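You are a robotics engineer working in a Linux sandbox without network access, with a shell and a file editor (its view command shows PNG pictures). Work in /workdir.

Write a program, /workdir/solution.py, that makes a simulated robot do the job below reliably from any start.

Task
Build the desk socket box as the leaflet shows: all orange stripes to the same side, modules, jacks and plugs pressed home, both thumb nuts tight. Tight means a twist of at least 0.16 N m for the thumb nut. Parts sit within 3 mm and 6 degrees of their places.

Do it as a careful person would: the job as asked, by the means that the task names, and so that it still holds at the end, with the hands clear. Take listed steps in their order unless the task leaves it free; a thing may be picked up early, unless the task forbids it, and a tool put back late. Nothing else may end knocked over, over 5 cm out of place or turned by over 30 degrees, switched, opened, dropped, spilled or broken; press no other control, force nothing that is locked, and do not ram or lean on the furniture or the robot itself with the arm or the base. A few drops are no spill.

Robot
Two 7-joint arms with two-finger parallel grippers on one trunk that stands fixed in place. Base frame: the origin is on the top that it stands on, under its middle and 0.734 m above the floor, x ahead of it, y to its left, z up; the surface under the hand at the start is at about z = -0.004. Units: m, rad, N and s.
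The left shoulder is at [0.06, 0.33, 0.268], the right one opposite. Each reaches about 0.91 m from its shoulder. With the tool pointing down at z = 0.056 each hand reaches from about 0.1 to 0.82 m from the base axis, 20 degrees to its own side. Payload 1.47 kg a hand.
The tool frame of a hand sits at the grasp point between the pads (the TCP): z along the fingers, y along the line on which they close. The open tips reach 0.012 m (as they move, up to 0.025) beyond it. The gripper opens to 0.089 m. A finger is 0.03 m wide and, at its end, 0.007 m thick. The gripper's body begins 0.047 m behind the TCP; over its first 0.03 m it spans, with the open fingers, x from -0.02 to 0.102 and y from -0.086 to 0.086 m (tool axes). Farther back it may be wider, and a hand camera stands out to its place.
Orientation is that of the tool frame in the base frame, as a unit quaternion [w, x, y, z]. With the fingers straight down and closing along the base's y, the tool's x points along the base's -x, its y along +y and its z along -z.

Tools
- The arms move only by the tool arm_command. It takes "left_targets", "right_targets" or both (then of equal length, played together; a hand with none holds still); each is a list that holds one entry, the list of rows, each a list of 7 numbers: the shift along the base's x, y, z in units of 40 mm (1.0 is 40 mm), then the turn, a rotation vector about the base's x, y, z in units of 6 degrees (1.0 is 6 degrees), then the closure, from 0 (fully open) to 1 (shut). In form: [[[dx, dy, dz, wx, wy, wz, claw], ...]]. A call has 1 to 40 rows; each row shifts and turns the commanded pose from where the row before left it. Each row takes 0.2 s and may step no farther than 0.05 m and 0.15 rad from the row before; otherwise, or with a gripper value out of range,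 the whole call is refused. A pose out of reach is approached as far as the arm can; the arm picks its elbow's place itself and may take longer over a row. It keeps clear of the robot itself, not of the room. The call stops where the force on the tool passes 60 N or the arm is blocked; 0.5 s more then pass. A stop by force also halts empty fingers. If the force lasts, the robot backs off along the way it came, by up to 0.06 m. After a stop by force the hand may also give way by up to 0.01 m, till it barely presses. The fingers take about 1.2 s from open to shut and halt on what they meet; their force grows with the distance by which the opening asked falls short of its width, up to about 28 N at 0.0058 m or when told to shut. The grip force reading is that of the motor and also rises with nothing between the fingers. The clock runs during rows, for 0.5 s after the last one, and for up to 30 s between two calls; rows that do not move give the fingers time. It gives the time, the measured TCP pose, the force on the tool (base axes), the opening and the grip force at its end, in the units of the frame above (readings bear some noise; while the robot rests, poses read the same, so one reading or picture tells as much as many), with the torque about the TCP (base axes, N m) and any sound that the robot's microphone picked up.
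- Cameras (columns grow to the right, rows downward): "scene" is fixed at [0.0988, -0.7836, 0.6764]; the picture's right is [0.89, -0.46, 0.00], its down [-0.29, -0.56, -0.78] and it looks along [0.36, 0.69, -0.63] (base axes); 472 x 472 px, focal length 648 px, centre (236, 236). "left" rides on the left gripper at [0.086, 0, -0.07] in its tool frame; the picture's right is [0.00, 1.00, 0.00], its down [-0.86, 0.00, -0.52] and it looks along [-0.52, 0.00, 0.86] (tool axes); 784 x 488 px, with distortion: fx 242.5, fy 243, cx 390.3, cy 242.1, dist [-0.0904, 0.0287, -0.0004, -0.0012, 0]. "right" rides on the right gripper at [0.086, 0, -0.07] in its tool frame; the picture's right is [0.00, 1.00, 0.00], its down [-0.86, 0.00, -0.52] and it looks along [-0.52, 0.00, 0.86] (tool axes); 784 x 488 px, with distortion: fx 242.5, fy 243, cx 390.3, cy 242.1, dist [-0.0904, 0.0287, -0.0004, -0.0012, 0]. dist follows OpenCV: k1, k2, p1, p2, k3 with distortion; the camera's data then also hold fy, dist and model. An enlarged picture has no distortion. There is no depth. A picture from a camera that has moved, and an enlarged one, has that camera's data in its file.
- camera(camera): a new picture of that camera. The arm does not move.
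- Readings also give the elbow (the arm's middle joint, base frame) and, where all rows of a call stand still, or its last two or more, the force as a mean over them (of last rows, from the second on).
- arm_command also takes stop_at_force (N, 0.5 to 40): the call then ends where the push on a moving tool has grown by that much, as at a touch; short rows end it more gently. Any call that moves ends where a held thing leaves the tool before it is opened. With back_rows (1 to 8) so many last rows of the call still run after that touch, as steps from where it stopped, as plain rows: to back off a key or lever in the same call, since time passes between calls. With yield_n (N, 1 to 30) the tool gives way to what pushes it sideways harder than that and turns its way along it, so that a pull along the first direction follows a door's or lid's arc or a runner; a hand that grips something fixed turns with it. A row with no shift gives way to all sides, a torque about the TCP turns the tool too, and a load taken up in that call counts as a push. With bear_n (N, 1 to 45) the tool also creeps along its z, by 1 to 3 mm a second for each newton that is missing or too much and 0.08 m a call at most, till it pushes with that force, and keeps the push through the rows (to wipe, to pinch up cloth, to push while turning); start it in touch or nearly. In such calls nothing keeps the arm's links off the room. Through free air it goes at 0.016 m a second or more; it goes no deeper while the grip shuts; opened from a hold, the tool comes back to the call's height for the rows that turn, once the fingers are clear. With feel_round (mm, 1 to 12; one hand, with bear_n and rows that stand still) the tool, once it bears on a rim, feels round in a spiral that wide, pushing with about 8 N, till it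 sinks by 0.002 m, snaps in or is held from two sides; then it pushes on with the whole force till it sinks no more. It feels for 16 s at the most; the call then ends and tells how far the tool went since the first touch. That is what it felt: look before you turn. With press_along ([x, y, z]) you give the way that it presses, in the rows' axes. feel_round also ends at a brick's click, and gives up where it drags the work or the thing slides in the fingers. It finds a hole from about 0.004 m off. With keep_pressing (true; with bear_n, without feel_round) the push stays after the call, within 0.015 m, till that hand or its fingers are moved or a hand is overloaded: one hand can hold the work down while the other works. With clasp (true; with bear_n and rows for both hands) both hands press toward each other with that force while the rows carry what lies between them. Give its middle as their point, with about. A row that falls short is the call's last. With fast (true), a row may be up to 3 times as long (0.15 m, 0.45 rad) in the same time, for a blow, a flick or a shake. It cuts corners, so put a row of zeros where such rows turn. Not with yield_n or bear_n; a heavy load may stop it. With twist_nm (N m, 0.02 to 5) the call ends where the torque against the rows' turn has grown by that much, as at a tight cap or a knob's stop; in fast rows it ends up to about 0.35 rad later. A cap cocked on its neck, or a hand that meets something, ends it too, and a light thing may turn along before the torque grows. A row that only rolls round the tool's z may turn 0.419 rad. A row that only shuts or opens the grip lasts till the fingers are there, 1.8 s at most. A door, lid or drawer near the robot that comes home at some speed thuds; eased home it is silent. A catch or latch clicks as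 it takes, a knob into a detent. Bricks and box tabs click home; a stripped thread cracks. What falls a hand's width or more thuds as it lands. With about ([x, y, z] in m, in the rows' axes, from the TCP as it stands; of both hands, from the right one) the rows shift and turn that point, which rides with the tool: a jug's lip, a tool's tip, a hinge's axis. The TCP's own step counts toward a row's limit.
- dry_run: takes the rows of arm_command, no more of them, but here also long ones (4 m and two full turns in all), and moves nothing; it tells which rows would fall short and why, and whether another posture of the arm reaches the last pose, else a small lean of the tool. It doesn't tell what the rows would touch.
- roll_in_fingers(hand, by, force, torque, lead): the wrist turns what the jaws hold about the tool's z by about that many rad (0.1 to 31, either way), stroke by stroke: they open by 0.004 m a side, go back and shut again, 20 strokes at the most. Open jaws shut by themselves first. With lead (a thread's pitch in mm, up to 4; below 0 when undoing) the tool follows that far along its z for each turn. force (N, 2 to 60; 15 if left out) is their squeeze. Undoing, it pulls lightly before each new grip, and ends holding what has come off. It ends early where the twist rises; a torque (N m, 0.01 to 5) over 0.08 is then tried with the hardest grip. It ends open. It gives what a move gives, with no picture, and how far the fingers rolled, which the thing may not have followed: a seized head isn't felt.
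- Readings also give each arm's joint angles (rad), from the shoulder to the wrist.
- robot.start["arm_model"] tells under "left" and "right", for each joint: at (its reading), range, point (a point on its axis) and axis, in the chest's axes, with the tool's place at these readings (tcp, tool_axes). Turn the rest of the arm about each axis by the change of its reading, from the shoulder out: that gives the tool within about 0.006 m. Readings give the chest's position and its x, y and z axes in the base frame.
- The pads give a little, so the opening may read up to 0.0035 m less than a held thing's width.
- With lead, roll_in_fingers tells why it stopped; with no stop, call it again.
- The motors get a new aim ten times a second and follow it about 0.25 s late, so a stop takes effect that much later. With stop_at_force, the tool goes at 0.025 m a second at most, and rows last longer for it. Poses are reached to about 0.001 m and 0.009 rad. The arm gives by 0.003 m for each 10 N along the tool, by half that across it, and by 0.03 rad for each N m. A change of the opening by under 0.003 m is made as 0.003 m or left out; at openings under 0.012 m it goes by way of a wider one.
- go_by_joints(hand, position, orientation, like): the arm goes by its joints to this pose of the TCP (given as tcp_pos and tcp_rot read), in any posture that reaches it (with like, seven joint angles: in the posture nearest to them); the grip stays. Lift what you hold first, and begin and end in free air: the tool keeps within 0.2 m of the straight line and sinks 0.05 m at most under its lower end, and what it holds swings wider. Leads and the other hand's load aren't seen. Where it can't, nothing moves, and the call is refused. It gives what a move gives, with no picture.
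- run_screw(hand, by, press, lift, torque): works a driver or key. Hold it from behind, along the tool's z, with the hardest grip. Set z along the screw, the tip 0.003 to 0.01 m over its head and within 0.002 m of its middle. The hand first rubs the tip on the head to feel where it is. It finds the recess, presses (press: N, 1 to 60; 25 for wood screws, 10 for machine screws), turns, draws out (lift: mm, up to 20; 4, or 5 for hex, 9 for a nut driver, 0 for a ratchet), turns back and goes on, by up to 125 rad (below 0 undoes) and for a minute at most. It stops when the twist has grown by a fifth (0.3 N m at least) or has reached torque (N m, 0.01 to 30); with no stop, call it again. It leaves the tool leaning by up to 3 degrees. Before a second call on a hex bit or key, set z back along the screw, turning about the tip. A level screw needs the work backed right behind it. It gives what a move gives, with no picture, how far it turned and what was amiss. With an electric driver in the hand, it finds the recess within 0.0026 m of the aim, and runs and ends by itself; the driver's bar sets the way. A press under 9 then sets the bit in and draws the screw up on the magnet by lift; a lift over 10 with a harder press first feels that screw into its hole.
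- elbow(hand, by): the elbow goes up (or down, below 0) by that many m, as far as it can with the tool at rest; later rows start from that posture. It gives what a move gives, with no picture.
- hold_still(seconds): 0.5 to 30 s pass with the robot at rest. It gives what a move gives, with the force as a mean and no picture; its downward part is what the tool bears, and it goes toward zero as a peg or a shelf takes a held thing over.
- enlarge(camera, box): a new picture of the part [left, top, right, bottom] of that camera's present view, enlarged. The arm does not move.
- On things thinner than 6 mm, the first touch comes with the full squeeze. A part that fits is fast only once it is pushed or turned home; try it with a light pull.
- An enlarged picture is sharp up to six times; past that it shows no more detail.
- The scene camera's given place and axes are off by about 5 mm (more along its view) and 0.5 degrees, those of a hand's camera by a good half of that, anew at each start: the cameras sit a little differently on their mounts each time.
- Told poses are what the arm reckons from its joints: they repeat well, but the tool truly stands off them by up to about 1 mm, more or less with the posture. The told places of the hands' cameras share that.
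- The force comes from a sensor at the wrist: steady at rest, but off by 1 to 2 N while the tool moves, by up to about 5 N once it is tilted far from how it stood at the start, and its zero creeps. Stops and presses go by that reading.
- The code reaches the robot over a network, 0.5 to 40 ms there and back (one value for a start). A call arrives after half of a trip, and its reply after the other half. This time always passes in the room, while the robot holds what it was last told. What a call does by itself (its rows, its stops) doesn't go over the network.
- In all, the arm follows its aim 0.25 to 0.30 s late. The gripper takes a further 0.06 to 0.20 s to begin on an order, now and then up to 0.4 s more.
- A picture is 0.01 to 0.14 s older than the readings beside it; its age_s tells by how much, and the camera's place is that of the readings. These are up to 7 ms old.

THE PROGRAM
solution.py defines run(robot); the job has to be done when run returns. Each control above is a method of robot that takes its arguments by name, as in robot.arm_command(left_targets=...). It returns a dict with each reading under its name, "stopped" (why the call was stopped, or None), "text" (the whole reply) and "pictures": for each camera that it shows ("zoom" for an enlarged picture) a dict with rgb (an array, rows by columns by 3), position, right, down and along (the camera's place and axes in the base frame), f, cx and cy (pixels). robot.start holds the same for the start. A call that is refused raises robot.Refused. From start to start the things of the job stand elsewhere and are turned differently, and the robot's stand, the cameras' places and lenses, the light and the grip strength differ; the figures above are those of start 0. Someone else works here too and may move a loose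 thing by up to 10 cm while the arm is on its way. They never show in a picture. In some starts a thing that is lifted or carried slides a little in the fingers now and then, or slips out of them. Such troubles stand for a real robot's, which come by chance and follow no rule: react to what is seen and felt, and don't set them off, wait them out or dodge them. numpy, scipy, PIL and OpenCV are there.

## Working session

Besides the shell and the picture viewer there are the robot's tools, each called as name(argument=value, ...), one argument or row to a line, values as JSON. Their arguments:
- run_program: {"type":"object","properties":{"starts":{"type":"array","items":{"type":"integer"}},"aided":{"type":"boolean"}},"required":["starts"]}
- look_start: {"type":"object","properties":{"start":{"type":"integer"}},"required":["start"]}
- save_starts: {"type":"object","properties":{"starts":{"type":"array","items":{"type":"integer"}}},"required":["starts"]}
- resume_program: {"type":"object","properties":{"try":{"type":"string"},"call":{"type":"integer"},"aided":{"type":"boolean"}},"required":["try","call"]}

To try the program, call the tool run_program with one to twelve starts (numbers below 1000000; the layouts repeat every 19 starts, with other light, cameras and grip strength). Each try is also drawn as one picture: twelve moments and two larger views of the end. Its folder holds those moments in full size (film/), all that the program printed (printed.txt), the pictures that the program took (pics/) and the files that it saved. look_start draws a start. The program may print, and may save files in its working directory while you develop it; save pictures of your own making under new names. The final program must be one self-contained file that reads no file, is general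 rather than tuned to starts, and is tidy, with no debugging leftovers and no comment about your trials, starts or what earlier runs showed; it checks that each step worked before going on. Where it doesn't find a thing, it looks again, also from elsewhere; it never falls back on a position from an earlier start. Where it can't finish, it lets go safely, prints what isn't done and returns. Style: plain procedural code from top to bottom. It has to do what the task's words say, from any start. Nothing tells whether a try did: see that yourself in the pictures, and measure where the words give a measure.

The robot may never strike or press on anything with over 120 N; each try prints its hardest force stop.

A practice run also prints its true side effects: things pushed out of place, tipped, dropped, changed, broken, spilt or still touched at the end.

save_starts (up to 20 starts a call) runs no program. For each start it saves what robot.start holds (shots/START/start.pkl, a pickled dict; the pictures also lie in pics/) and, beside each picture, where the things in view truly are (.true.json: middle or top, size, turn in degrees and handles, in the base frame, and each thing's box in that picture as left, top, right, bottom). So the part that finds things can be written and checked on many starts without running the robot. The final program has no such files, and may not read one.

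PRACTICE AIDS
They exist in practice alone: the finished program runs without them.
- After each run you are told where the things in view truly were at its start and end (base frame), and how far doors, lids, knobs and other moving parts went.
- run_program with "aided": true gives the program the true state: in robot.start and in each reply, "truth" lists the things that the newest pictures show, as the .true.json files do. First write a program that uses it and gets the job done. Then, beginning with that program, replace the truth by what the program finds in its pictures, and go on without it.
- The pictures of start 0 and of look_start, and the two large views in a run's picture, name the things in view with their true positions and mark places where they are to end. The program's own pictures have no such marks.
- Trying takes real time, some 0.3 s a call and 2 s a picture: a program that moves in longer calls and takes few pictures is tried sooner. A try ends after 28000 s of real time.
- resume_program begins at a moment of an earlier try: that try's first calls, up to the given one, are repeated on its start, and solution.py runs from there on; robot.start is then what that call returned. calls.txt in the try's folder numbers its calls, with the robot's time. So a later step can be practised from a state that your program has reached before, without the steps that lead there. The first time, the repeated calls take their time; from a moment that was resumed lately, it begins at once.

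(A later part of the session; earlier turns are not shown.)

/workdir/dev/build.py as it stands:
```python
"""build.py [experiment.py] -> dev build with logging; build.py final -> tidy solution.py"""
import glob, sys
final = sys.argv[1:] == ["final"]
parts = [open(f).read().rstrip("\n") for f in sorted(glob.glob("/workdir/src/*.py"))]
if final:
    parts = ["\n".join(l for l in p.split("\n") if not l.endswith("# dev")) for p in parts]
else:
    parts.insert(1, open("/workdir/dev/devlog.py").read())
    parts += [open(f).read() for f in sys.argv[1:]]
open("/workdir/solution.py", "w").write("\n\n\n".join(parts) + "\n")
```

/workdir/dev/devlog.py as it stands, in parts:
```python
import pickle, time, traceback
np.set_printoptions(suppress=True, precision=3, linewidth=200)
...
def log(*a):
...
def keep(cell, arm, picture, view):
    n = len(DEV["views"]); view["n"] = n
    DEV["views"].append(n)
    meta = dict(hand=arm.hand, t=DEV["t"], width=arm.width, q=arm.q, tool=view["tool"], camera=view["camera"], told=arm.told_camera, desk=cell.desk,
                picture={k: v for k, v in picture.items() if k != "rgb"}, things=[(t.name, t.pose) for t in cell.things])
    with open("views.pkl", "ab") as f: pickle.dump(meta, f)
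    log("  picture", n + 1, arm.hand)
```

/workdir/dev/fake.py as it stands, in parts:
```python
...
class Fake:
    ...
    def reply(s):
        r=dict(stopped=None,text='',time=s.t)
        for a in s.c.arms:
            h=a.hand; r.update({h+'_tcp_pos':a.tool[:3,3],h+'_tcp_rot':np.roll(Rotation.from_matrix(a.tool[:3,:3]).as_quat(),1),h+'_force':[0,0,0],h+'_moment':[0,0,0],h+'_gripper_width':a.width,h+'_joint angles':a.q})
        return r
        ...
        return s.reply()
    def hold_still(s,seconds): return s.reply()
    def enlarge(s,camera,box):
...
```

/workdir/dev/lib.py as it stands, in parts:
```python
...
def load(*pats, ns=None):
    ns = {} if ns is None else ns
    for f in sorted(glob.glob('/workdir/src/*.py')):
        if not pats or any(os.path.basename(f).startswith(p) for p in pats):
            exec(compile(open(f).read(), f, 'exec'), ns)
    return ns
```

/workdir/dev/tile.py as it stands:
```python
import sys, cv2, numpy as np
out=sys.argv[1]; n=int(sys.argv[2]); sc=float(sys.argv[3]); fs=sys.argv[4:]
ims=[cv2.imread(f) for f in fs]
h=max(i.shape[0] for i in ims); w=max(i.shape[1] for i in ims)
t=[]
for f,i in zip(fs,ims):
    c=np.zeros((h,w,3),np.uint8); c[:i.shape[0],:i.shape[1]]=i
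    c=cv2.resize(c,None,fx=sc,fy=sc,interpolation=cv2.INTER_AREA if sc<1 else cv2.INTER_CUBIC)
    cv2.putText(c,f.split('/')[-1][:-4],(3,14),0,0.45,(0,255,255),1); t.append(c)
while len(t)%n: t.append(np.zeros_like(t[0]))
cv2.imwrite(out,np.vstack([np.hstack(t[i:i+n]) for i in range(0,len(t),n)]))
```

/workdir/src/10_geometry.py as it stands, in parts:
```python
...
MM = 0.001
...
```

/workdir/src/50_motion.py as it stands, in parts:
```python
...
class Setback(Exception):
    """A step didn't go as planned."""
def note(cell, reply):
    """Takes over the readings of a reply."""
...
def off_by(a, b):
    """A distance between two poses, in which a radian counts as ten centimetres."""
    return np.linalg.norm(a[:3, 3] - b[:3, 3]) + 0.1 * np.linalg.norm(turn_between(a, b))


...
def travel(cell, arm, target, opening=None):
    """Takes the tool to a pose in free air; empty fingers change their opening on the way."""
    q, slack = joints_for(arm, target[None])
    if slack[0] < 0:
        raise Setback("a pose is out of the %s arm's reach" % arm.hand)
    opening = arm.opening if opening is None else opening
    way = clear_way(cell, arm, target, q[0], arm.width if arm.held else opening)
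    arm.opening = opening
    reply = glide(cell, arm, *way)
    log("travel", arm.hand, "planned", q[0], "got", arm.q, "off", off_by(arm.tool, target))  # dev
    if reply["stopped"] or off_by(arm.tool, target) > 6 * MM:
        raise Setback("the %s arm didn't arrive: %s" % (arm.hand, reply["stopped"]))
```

View /workdir/v/a.png

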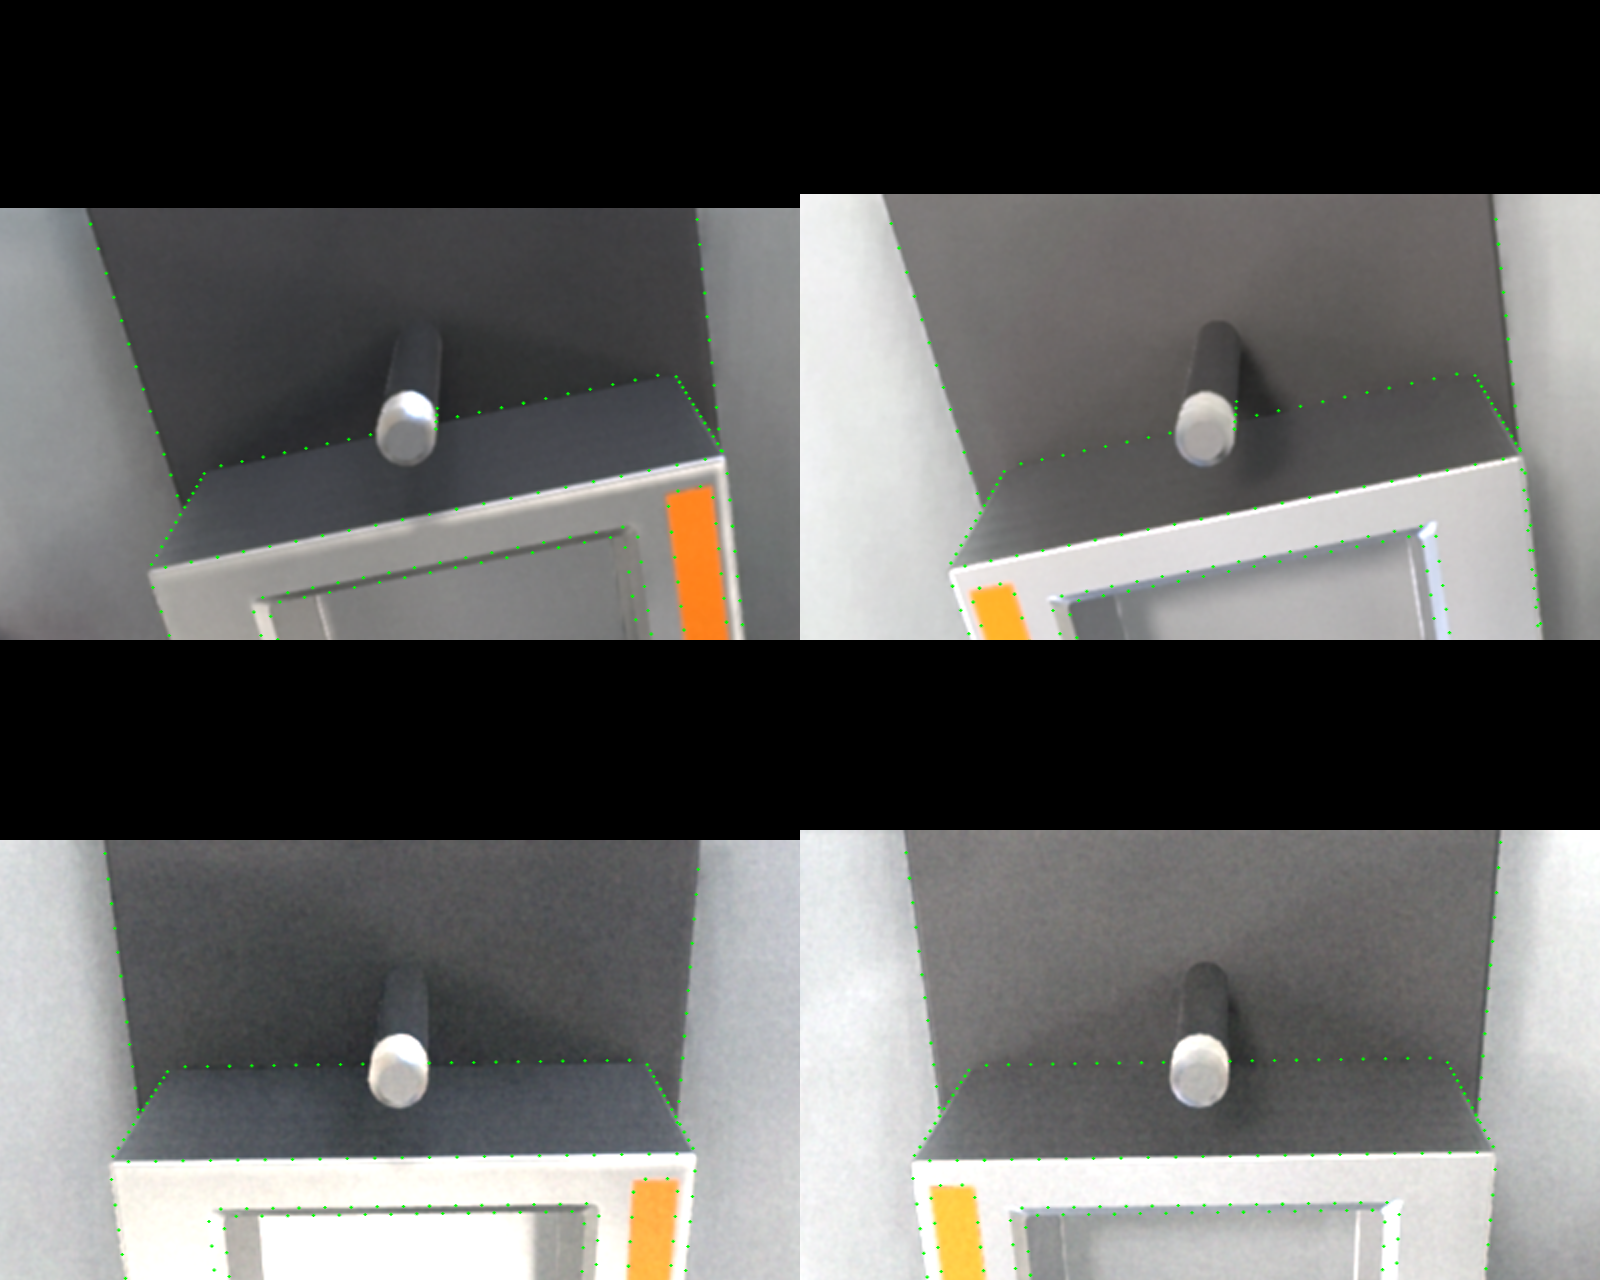

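```bash
cd /workdir; df -h . | tail -1; ls runs/011_start3/pics | tr '\n' ' '; python3 - <<'E'
s=open('/workdir/dev/devlog.py').read()
s=s.replace('''    with open("views.pkl"''','''    os.makedirs("z", exist_ok=True); cv2.imwrite("z/%03d.jpg" % (n + 1), np.asarray(picture["rgb"])[..., ::-1], [cv2.IMWRITE_JPEG_QUALITY, 96, cv2.IMWRITE_JPEG_SAMPLING_FACTOR, cv2.IMWRITE_JPEG_SAMPLING_FACTOR_444])
    with open("views.pkl"''').replace("import pickle,","import os, pickle,")
open('/workdir/dev/devlog.py','w').write(s)
s=open('/workdir/src/50_motion.py').read()
s=s.replace('''    if reply["stopped"] or off_by(arm.tool, target) > 6 * MM:
        raise Setback("the %s arm didn't arrive: %s" % (arm.hand, reply["stopped"]))
''','''    if reply["stopped"] or off_by(arm.tool, target) > 6 * MM:
        raise Setback("the %s arm didn't arrive: %s" % (arm.hand, reply["stopped"]))
    if np.abs(arm.q - q[0])[[4, 6]].max() > 0.25:
        note(cell, cell.robot.elbow(hand=arm.hand, by=0.1))
        log("  elbow", arm.q, off_by(arm.tool, target))  # dev
''')
open('/workdir/src/50_motion.py','w').write(s)
s=open('/workdir/dev/fake.py').read()
s=s.replace("    def hold_still","    def elbow(s,**k): return s.reply()\n    def hold_still")
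open('/workdir/dev/fake.py','w').write(s)
E
python3 dev/build.py dev/e_survey.py
```

```text
/dev/vda        252G  2.3G   79G   3% /
000_left.json 000_left.png 000_right.json 000_right.png 000_scene.json 000_scene.png 006_zoom.json 006_zoom.png 009_zoom.json 009_zoom.png 011_zoom.json 011_zoom.png 012_zoom.json 012_zoom.png 016_zoom.json 016_zoom.png 019_zoom.json 019_zoom.png 023_zoom.json 023_zoom.png 027_zoom.json 027_zoom.png 032_zoom.json 032_zoom.png 034_zoom.json 034_zoom.png 036_zoom.json 036_zoom.png 037_zoom.json 037_zoom.png 041_zoom.json 041_zoom.png 045_zoom.json 045_zoom.png 048_zoom.json 048_zoom.png 
```

run_program(
  starts=[3,0,5,14,10,11],
  aided=true,
)

```text
start 3: the program ran to its end; ended at 70 s after 46 calls; force stops 0; side effects: none; picture: runs/012_start3/film.png
truly, at the start (base frame, m): socket housing middle [0.325, 0.111, 0.021], turned -103.0 degrees; end cap middle [0.09, -0.016, 0.014], turned -25.0 degrees; end cap middle [0.288, -0.308, 0.014], turned -79.0 degrees; switch module middle [0.357, 0.688, 0.012], turned 175.0 degrees; socket module middle [0.185, 0.373, 0.01], turned 103.0 degrees; socket module middle [0.453, 0.357, 0.01], turned 134.0 degrees; charging module middle [0.433, 0.138, 0.01], turned 126.0 degrees; data module middle [0.29, 0.613, 0.01], turned -120.0 degrees; phone module middle [0.227, 0.248, 0.01], turned 132.0 degrees; network jack middle [0.401, 0.431, 0.002], turned -14.0 degrees; network jack middle [0.29, 0.465, 0.002], turned -28.0 degrees; network jack middle [0.428, -0.18, 0.002], turned -179.0 degrees; network jack middle [0.483, 0.202, 0.002], turned 155.0 degrees; tablet charger middle [0.214, -0.254, 0.007], turned -3.0 degrees; power adaptor middle [0.133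, -0.168, 0.009], turned -155.0 degrees; stick light middle [0.347, -0.208, 0.033], turned -106.0 degrees
truly, at the end (base frame, m): socket housing middle [0.325, 0.111, 0.021], turned -103.0 degrees; end cap middle [0.09, -0.016, 0.014], turned -25.0 degrees; end cap middle [0.288, -0.308, 0.014], turned -79.0 degrees; switch module middle [0.357, 0.688, 0.012], turned 175.0 degrees; socket module middle [0.185, 0.373, 0.01], turned 103.0 degrees; socket module middle [0.453, 0.357, 0.01], turned 134.0 degrees; charging module middle [0.433, 0.138, 0.01], turned 126.0 degrees; data module middle [0.29, 0.613, 0.01], turned -120.0 degrees; phone module middle [0.227, 0.248, 0.01], turned 132.0 degrees; network jack middle [0.401, 0.431, 0.002], turned -14.0 degrees; network jack middle [0.29, 0.465, 0.002], turned -28.0 degrees; network jack middle [0.428, -0.18, 0.002], turned -179.0 degrees; network jack middle [0.483, 0.202, 0.002], turned 155.0 degrees; tablet charger middle [0.214, -0.254, 0.007], turned -3.0 degrees; power adaptor middle [0.133, -0.168, 0.009], turned -155.0 degrees; stick light middle [0.347, -0.208, 0.033], turned -106.0 degrees

start 0: the program ran to its end; ended at 72 s after 45 calls; force stops 0; side effects: none; picture: runs/012_start0/film.png
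truly, at the start (base frame, m): socket housing middle [0.222, -0.149, 0.023], turned -180.0 degrees; end cap middle [0.263, -0.271, 0.016], turned -37.0 degrees; end cap middle [0.339, -0.355, 0.016], turned -75.0 degrees; switch module middle [0.415, 0.382, 0.014], turned -27.0 degrees; socket module middle [0.306, -0.054, 0.012], turned 153.0 degrees; socket module middle [0.376, 0.233, 0.012], turned -103.0 degrees; charging module middle [0.319, 0.301, 0.012], turned 0.0 degrees; phone module middle [0.376, 0.042, 0.012], turned 166.0 degrees; network jack middle [0.275, 0.09, 0.004], turned 135.0 degrees; network jack middle [0.401, 0.297, 0.004], turned -26.0 degrees; network jack middle [0.586, -0.327, 0.004], turned -118.0 degrees; network jack middle [0.439, -0.149, 0.004], turned 30.0 degrees; tablet charger middle [0.456, -0.203, 0.009], turned 84.0 degrees; power adaptor middle [0.383, -0.042, 0.011], turned 16.0 degrees; stick light middle [0.43, -0.43, 0.035], turned -98.0 degrees; thumb nut middle [0.299, 0.154, 0.003], turned 39.0 degrees
truly, at the end (base frame, m): socket housing middle [0.222, -0.149, 0.023], turned -180.0 degrees; end cap middle [0.263, -0.271, 0.016], turned -37.0 degrees; end cap middle [0.339, -0.355, 0.016], turned -75.0 degrees; switch module middle [0.415, 0.382, 0.014], turned -27.0 degrees; socket module middle [0.306, -0.054, 0.012], turned 153.0 degrees; socket module middle [0.376, 0.233, 0.012], turned -103.0 degrees; charging module middle [0.319, 0.301, 0.012], turned 0.0 degrees; data module middle [0.181, 0.298, 0.012], turned 69.0 degrees; phone module middle [0.376, 0.042, 0.012], turned 166.0 degrees; network jack middle [0.275, 0.09, 0.004], turned 135.0 degrees; network jack middle [0.401, 0.297, 0.004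], turned -26.0 degrees; network jack middle [0.586, -0.327, 0.004], turned -118.0 degrees; network jack middle [0.439, -0.149, 0.004], turned 30.0 degrees; tablet charger middle [0.456, -0.203, 0.009], turned 84.0 degrees; power adaptor middle [0.383, -0.042, 0.011], turned 16.0 degrees; stick light middle [0.43, -0.43, 0.035], turned -98.0 degrees

start 5: the program ran to its end; ended at 72 s after 45 calls; force stops 0; side effects: none; picture: runs/012_start5/film.png
truly, at the start (base frame, m): socket housing middle [0.283, -0.27, 0.023], turned -104.0 degrees; end cap middle [0.435, -0.676, 0.016], turned 21.0 degrees; end cap middle [0.21, -0.698, 0.016], turned -84.0 degrees; switch module middle [0.34, -0.023, 0.014], turned 1.0 degrees; socket module middle [0.43, -0.04, 0.012], turned -151.0 degrees; socket module middle [0.54, 0.054, 0.012], turned 75.0 degrees; charging module middle [0.175, -0.096, 0.012], turned 152.0 degrees; data module middle [0.199, 0.176, 0.012], turned 157.0 degrees; phone module middle [0.328, 0.13, 0.012], turned -152.0 degrees; network jack middle [0.207, -0.257, 0.004], turned 53.0 degrees; network jack middle [0.455, 0.048, 0.004], turned 170.0 degrees; network jack middle [0.25, -0.036, 0.004], turned -74.0 degrees; network jack middle [0.388, -0.277, 0.004], turned 53.0 degrees; tablet charger middle [0.197, -0.528, 0.009], turned -149.0 degrees; power adaptor middle [0.065, -0.544, 0.011], turned -61.0 degrees; stick light middle [0.318, -0.57, 0.035], turned -114.0 degrees
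truly, at the end (base frame, m): socket housing middle [0.283, -0.27, 0.023], turned -104.0 degrees; end cap middle [0.435, -0.676, 0.016], turned 21.0 degrees; end cap middle [0.21, -0.698, 0.016], turned -84.0 degrees; switch module middle [0.34, -0.023, 0.014], turned 1.0 degrees; socket module middle [0.43, -0.04, 0.012], turned -151.0 degrees; socket module middle [0.54, 0.054, 0.012], turned 75.0 degrees; charging module middle [0.175, -0.096, 0.012], turned 152.0 degrees; data module middle [0.199, 0.176, 0.012], turned 157.0 degrees; phone module middle [0.328, 0.13, 0.012], turned -152.0 degrees; network jack middle [0.207, -0.257, 0.004], turned 53.0 degrees; network jack middle [0.455, 0.048, 0.004], turned 170.0 degrees; network jack middle [0.25, -0.036, 0.004], turned -74.0 degrees; network jack middle [0.388, -0.277, 0.004], turned 53.0 degrees; tablet charger middle [0.197, -0.528, 0.009], turned -149.0 degrees; power adaptor middle [0.065, -0.544, 0.011], turned -61.0 degrees; stick light middle [0.318, -0.57, 0.035], turned -114.0 degrees

start 14: the program ran to its end; ended at 70 s after 51 calls; force stops 0; side effects: none; picture: runs/012_start14/film.png
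truly, at the start (base frame, m): socket housing middle [0.191, -0.153, 0.02], turned -99.0 degrees; end cap middle [0.303, -0.307, 0.013], turned 89.0 degrees; end cap middle [0.407, -0.622, 0.013], turned 129.0 degrees; switch module middle [0.583, 0.144, 0.011], turned 30.0 degrees; socket module middle [0.207, 0.122, 0.009], turned -176.0 degrees; socket module middle [0.305, 0.307, 0.009], turned 123.0 degrees; charging module middle [0.342, 0.054, 0.009], turned 104.0 degrees; data module middle [0.447, 0.062, 0.009], turned 132.0 degrees; phone module middle [0.321, 0.173, 0.009], turned 130.0 degrees; network jack middle [0.338, -0.19, 0.002], turned -89.0 degrees; network jack middle [0.452, 0.187, 0.002], turned -174.0 degrees; network jack middle [0.41, -0.184, 0.002], turned -153.0 degrees; network jack middle [0.342, -0.143, 0.002], turned -92.0 degrees; tablet charger middle [0.208, -0.467, 0.006], turned -111.0 degrees; power adaptor middle [0.318, -0.457, 0.008], turned 134.0 degrees; stick light middle [0.405, -0.523, 0.032], turned -83.0 degrees
truly, at the end (base frame, m): socket housing middle [0.191, -0.153, 0.02], turned -99.0 degrees; end cap middle [0.303, -0.307, 0.013], turned 89.0 degrees; end cap middle [0.407, -0.622, 0.013], turned 129.0 degrees; switch module middle [0.583, 0.144, 0.011], turned 30.0 degrees; socket module middle [0.207, 0.122, 0.009], turned -176.0 degrees; socket module middle [0.305, 0.307, 0.009], turned 123.0 degrees; charging module middle [0.342, 0.054, 0.009], turned 104.0 degrees; data module middle [0.447, 0.062, 0.009], turned 132.0 degrees; phone module middle [0.321, 0.173, 0.009], turned 130.0 degrees; network jack middle [0.338, -0.19, 0.002], turned -89.0 degrees; network jack middle [0.452, 0.187,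 0.002], turned -174.0 degrees; network jack middle [0.41, -0.184, 0.002], turned -153.0 degrees; network jack middle [0.342, -0.143, 0.002], turned -92.0 degrees; tablet charger middle [0.208, -0.467, 0.006], turned -111.0 degrees; power adaptor middle [0.318, -0.457, 0.008], turned 134.0 degrees; stick light middle [0.405, -0.523, 0.032], turned -83.0 degrees

start 10: the program ran to its end; ended at 71 s after 46 calls; force stops 0; side effects: none; picture: runs/012_start10/film.png
truly, at the start (base frame, m): socket housing middle [0.34, -0.217, 0.022], turned 89.0 degrees; end cap middle [0.146, -0.431, 0.015], turned -150.0 degrees; end cap middle [0.234, -0.655, 0.015], turned -157.0 degrees; switch module middle [0.251, 0.021, 0.013], turned -13.0 degrees; socket module middle [0.49, 0.211, 0.011], turned -114.0 degrees; socket module middle [0.437, 0.106, 0.011], turned -69.0 degrees; charging module middle [0.368, 0.121, 0.011], turned -88.0 degrees; data module middle [0.444, 0.003, 0.011], turned -108.0 degrees; network jack middle [0.258, -0.232, 0.003], turned -33.0 degrees; network jack middle [0.424, -0.27, 0.003], turned 40.0 degrees; network jack middle [0.572, -0.482, 0.003], turned -158.0 degrees; network jack middle [0.466, -0.317, 0.003], turned 84.0 degrees; tablet charger middle [0.353, -0.536, 0.008], turned 77.0 degrees; power adaptor middle [0.423, -0.654, 0.01], turned 102.0 degrees; stick light middle [0.439, -0.569, 0.034], turned -92.0 degrees; thumb nut middle [0.22, -0.296, 0.002], turned 166.0 degrees
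truly, at the end (base frame, m): socket housing middle [0.34, -0.217, 0.022], turned 89.0 degrees; end cap middle [0.146, -0.431, 0.015], turned -150.0 degrees; end cap middle [0.234, -0.655, 0.015], turned -157.0 degrees; switch module middle [0.251, 0.021, 0.013], turned -13.0 degrees; socket module middle [0.49, 0.211, 0.011], turned -114.0 degrees; socket module middle [0.437, 0.106, 0.011], turned -69.0 degrees; charging module middle [0.368, 0.121, 0.011], turned -88.0 degrees; data module middle [0.444, 0.003, 0.011], turned -108.0 degrees; phone module middle [0.121, 0.045, 0.011], turned 101.0 degrees; network jack middle [0.258, -0.232, 0.003], turned -33.0 degrees; network jack middle [0.424, -0.27, 0.003], turned 40.0 degrees; network jack middle [0.572, -0.482, 0.003], turned -158.0 degrees; network jack middle [0.466, -0.317, 0.003], turned 84.0 degrees; tablet charger middle [0.353, -0.536, 0.008], turned 77.0 degrees; power adaptor middle [0.423, -0.654, 0.01], turned 102.0 degrees; stick light middle [0.439, -0.569, 0.034], turned -92.0 degrees

start 11: the program ran to its end; ended at 70 s after 46 calls; force stops 0; side effects: none; picture: runs/012_start11/film.png
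truly, at the start (base frame, m): socket housing middle [0.305, -0.181, 0.025], turned 94.0 degrees; end cap middle [0.376, -0.133, 0.018], turned 1.0 degrees; end cap middle [0.272, -0.535, 0.018], turned 85.0 degrees; switch module middle [0.326, 0.067, 0.016], turned 94.0 degrees; socket module middle [0.096, 0.032, 0.014], turned 12.0 degrees; socket module middle [0.514, 0.348, 0.014], turned -153.0 degrees; charging module middle [0.502, 0.228, 0.014], turned 86.0 degrees; data module middle [0.405, 0.077, 0.014], turned -135.0 degrees; phone module middle [0.085, 0.173, 0.014], turned -81.0 degrees; network jack middle [0.437, -0.157, 0.006], turned 30.0 degrees; network jack middle [0.166, -0.13, 0.006], turned -105.0 degrees; network jack middle [0.184, 0.06, 0.006], turned 77.0 degrees; network jack middle [0.178, -0.294, 0.006], turned -119.0 degrees; tablet charger middle [0.319, -0.454, 0.011], turned -89.0 degrees; power adaptor middle [0.408, -0.239, 0.013], turned 32.0 degrees; stick light middle [0.439, -0.534, 0.037], turned -85.0 degrees
truly, at the end (base frame, m): socket housing middle [0.305, -0.181, 0.025], turned 94.0 degrees; end cap middle [0.376, -0.133, 0.018], turned 1.0 degrees; end cap middle [0.272, -0.535, 0.018], turned 85.0 degrees; switch module middle [0.326, 0.067, 0.016], turned 94.0 degrees; socket module middle [0.096, 0.032, 0.014], turned 12.0 degrees; socket module middle [0.514, 0.348, 0.014], turned -153.0 degrees; charging module middle [0.502, 0.228, 0.014], turned 86.0 degrees; data module middle [0.405, 0.077, 0.014], turned -135.0 degrees; phone module middle [0.085, 0.173, 0.014], turned -81.0 degrees; network jack middle [0.437, -0.157, 0.006], turned 30.0 degrees; network jack middle [0.166, -0.13, 0.006], turned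 -105.0 degrees; network jack middle [0.184, 0.06, 0.006], turned 77.0 degrees; network jack middle [0.178, -0.294, 0.006], turned -119.0 degrees; tablet charger middle [0.319, -0.454, 0.011], turned -89.0 degrees; power adaptor middle [0.408, -0.239, 0.013], turned 32.0 degrees; stick light middle [0.439, -0.534, 0.037], turned -85.0 degrees
```

```bash
cd /workdir
grep -h -B1 -E "elbow " runs/012_start{0,14}/log.txt | cut -c1-200 | head -24; grep -h ">>" runs/012_*/log.txt | cut -c10-200 | sort | uniq -c | sort -rn | head -4; grep -hE "Setback:" runs/012_*/log.txt;  python3 dev/tile.py v/a.png 3 0.7 runs/012_start3/z/0{04,05,06,07,08,12,13,14,15}.jpg runs/012_start11/z/0{06,08,13}.jpg
```

```text
  25.8   >> left hand out of reach, approached as far as the arm can: row 1
  25.8   elbow [ 0.424 -0.826  0.237  2.361  0.171  1.588  0.592] 0.0009
--
  43.9   >> left hand out of reach, approached as far as the arm can: row 1
  43.9   elbow [-0.595 -0.524 -0.384  2.283 -0.194  1.351 -0.367] 0.0009
--
  61.4   >> right hand out of reach, approached as far as the arm can: row 1
  61.4   elbow [ 0.466 -0.843  0.195  2.377  0.15   1.595  1.297] 0.0009
--
   6.0   >> left hand out of reach, approached as far as the arm can: row 1
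   6.0   elbow [-0.942 -0.473 -0.112  2.281 -0.051  1.335 -2.075] 0.0015
--
  12.7   >> right hand out of reach, approached as far as the arm can: row 1
  12.7   elbow [-3.046  0.826  2.32   2.246 -0.569  1.534 -1.56 ] 0.0007
--
  27.3   >> left hand out of reach, approached as far as the arm can: row 1
  27.3   elbow [ 0.522 -0.86   0.201  2.377  0.157  1.611 -2.491] 0.0019
--
  35.8   >> left hand out of reach, approached as far as the arm can: row 1
  35.8   elbow [ 0.965 -0.476  0.271  2.431 -0.681  1.206 -1.377] 0.0012
--
  41.8   >> left hand out of reach, approached as far as the arm can: row 1
  41.8   elbow [-0.515 -0.531 -0.445  2.274 -0.227  1.367 -1.902] 0.001
--
     14 >> left hand out of reach, approached as far as the arm can: row 1
     12 >> right hand out of reach, approached as far as the arm can: row 1
```

View /workdir/v/a.png

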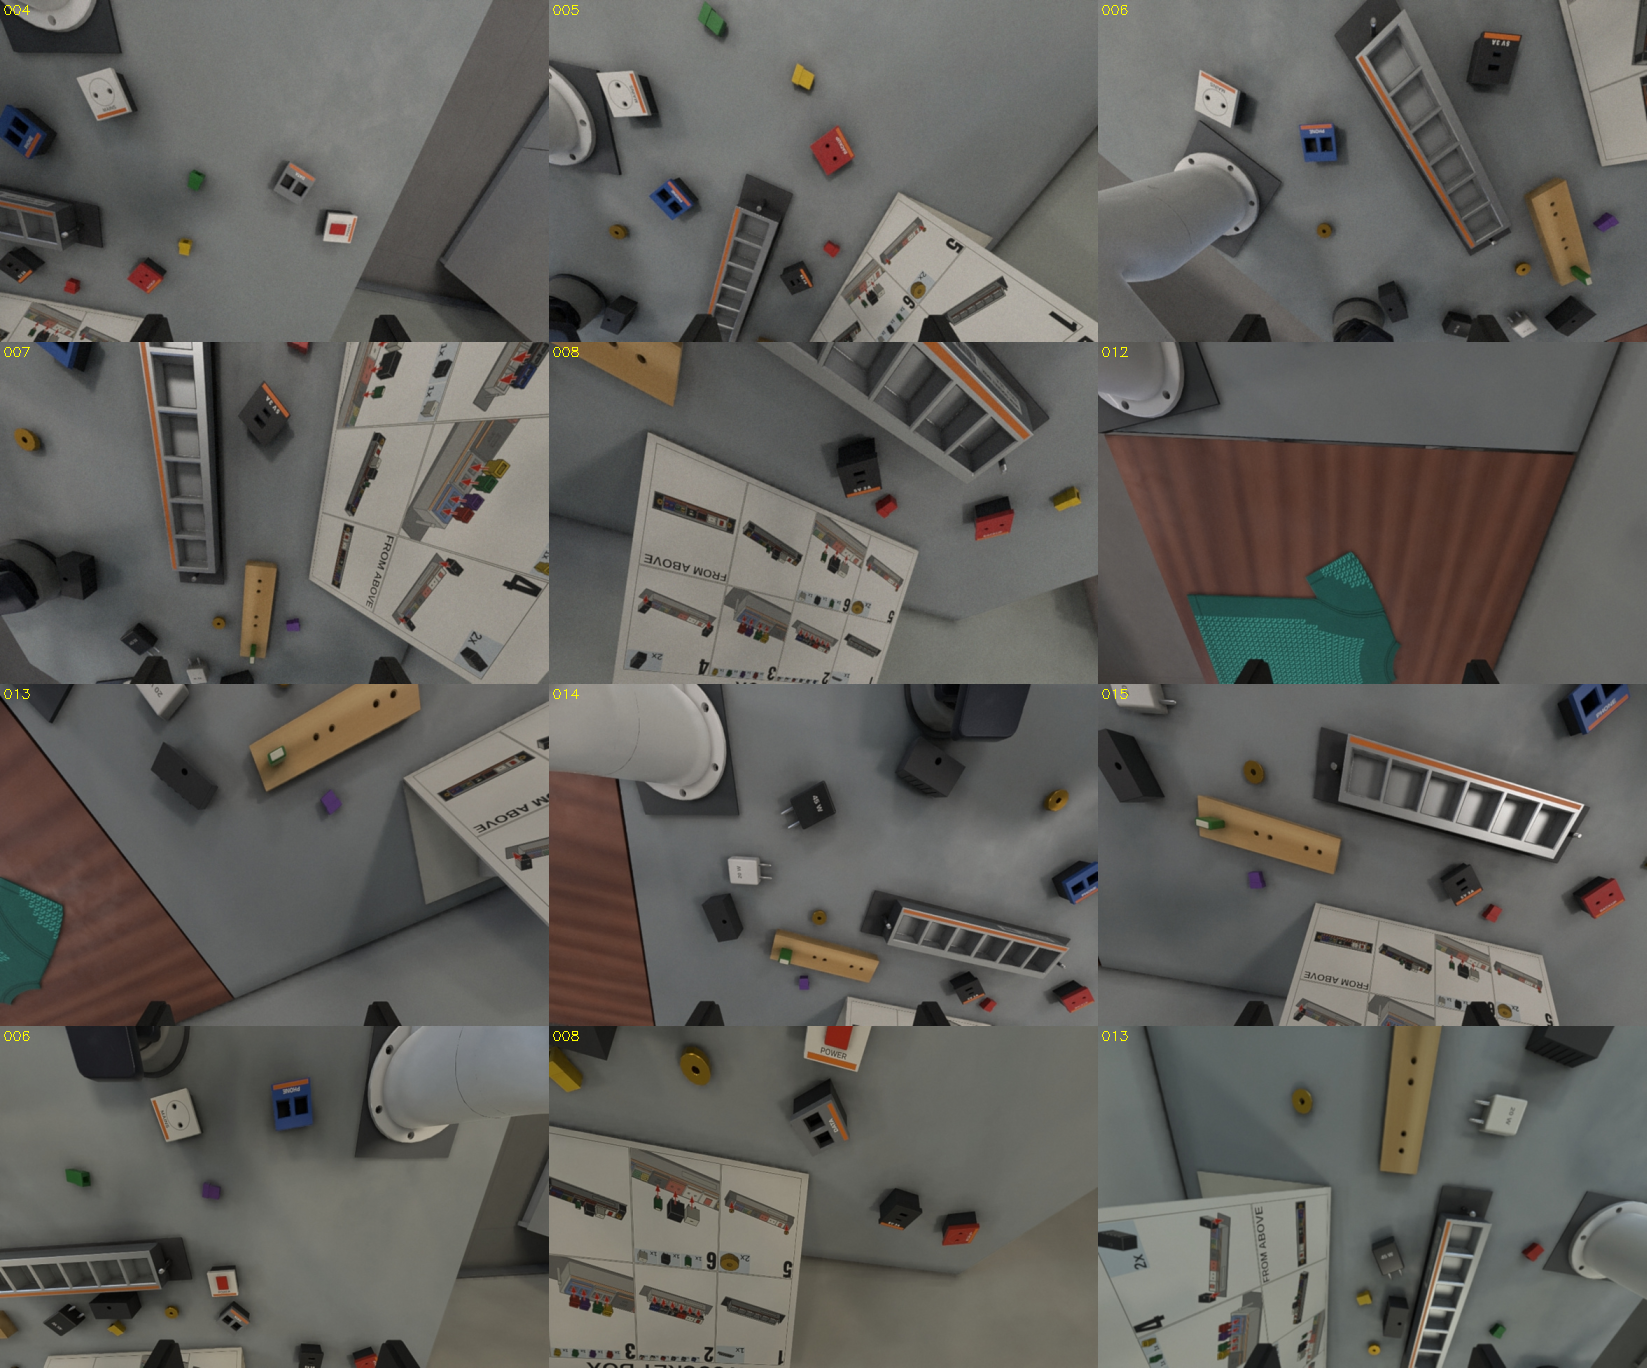

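```bash
cd /workdir; python3 - <<'E'
import pickle, numpy as np
np.set_printoptions(suppress=True,precision=2,linewidth=200)
out=[]
for s in (8,14):
    D=pickle.load(open(f'runs/010_start{s}/data.pkl','rb'))
    calls=[l.split() for l in open(f'runs/010_start{s}/calls.txt')]
    k=-1
    for i,c in enumerate(calls):
        if c[3]=='enlarge':
            k+=1
            if k>0 and D[k]['tag'] not in('finger','housing') and D[k-1]['tag'] not in('finger','housing') and calls[i-2][3]=='go_by_joints' and calls[i-3][3]=='enlarge':
                dq=np.abs(np.array(D[k]['q'])-D[k-1]['q']); out.append((dq.max(),dq.argmax(),float(calls[i-2][1])-float(calls[i-3][1]),np.linalg.norm(D[k]['p']-D[k-1]['p'])))
out=np.array(sorted(out)); print(' '.join('%.2f/j%d/%.1fs'%(a,j+1,t) for a,j,t,d in out))
E
```

```text
0.58/j1/2.1s 0.81/j7/1.7s 0.90/j7/1.9s 0.93/j7/1.9s 0.94/j7/1.8s 0.96/j7/1.8s 1.04/j3/1.9s 1.07/j7/1.9s 1.08/j7/2.1s 1.11/j2/2.0s 1.11/j7/1.9s 1.11/j7/2.0s 1.11/j7/2.0s 1.13/j7/2.0s 1.14/j7/2.0s 1.16/j3/2.1s 1.17/j7/2.0s 1.18/j7/2.0s 1.23/j7/2.1s 1.26/j7/2.1s 1.29/j7/2.2s 1.29/j3/2.3s 1.30/j1/2.2s 1.35/j7/2.3s 1.41/j7/3.1s 1.43/j7/2.4s 1.43/j2/2.4s 1.56/j7/2.5s 1.56/j7/2.5s 1.60/j7/2.5s 1.60/j1/2.6s 1.64/j7/2.6s 1.70/j7/2.7s 1.74/j7/2.7s 1.76/j5/2.7s 1.78/j7/2.7s 1.85/j3/2.8s 1.89/j7/2.8s 1.96/j3/3.0s 1.96/j7/2.9s 1.98/j5/2.9s 1.98/j6/3.0s 1.98/j3/3.4s 2.04/j7/3.0s 2.04/j7/3.0s 2.14/j7/3.2s 2.14/j7/3.1s 2.14/j7/3.1s 2.17/j7/3.2s 2.19/j7/3.2s 2.22/j7/3.3s 2.28/j7/3.3s 2.29/j7/3.3s 2.32/j5/3.3s 2.33/j1/3.3s 2.35/j7/3.4s 2.60/j7/3.7s 2.67/j7/3.8s 2.75/j5/3.8s 2.77/j7/3.8s 2.78/j7/3.9s 2.80/j7/3.9s 2.81/j7/3.9s 2.91/j7/4.0s 2.96/j7/4.0s 2.99/j7/4.0s 3.01/j7/4.1s 3.01/j7/4.1s 3.17/j7/4.3s 3.20/j7/4.3s 3.64/j7/4.9s 3.66/j7/4.8s 3.76/j7/4.9s 4.17/j7/5.3s 4.17/j7/5.4s
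```

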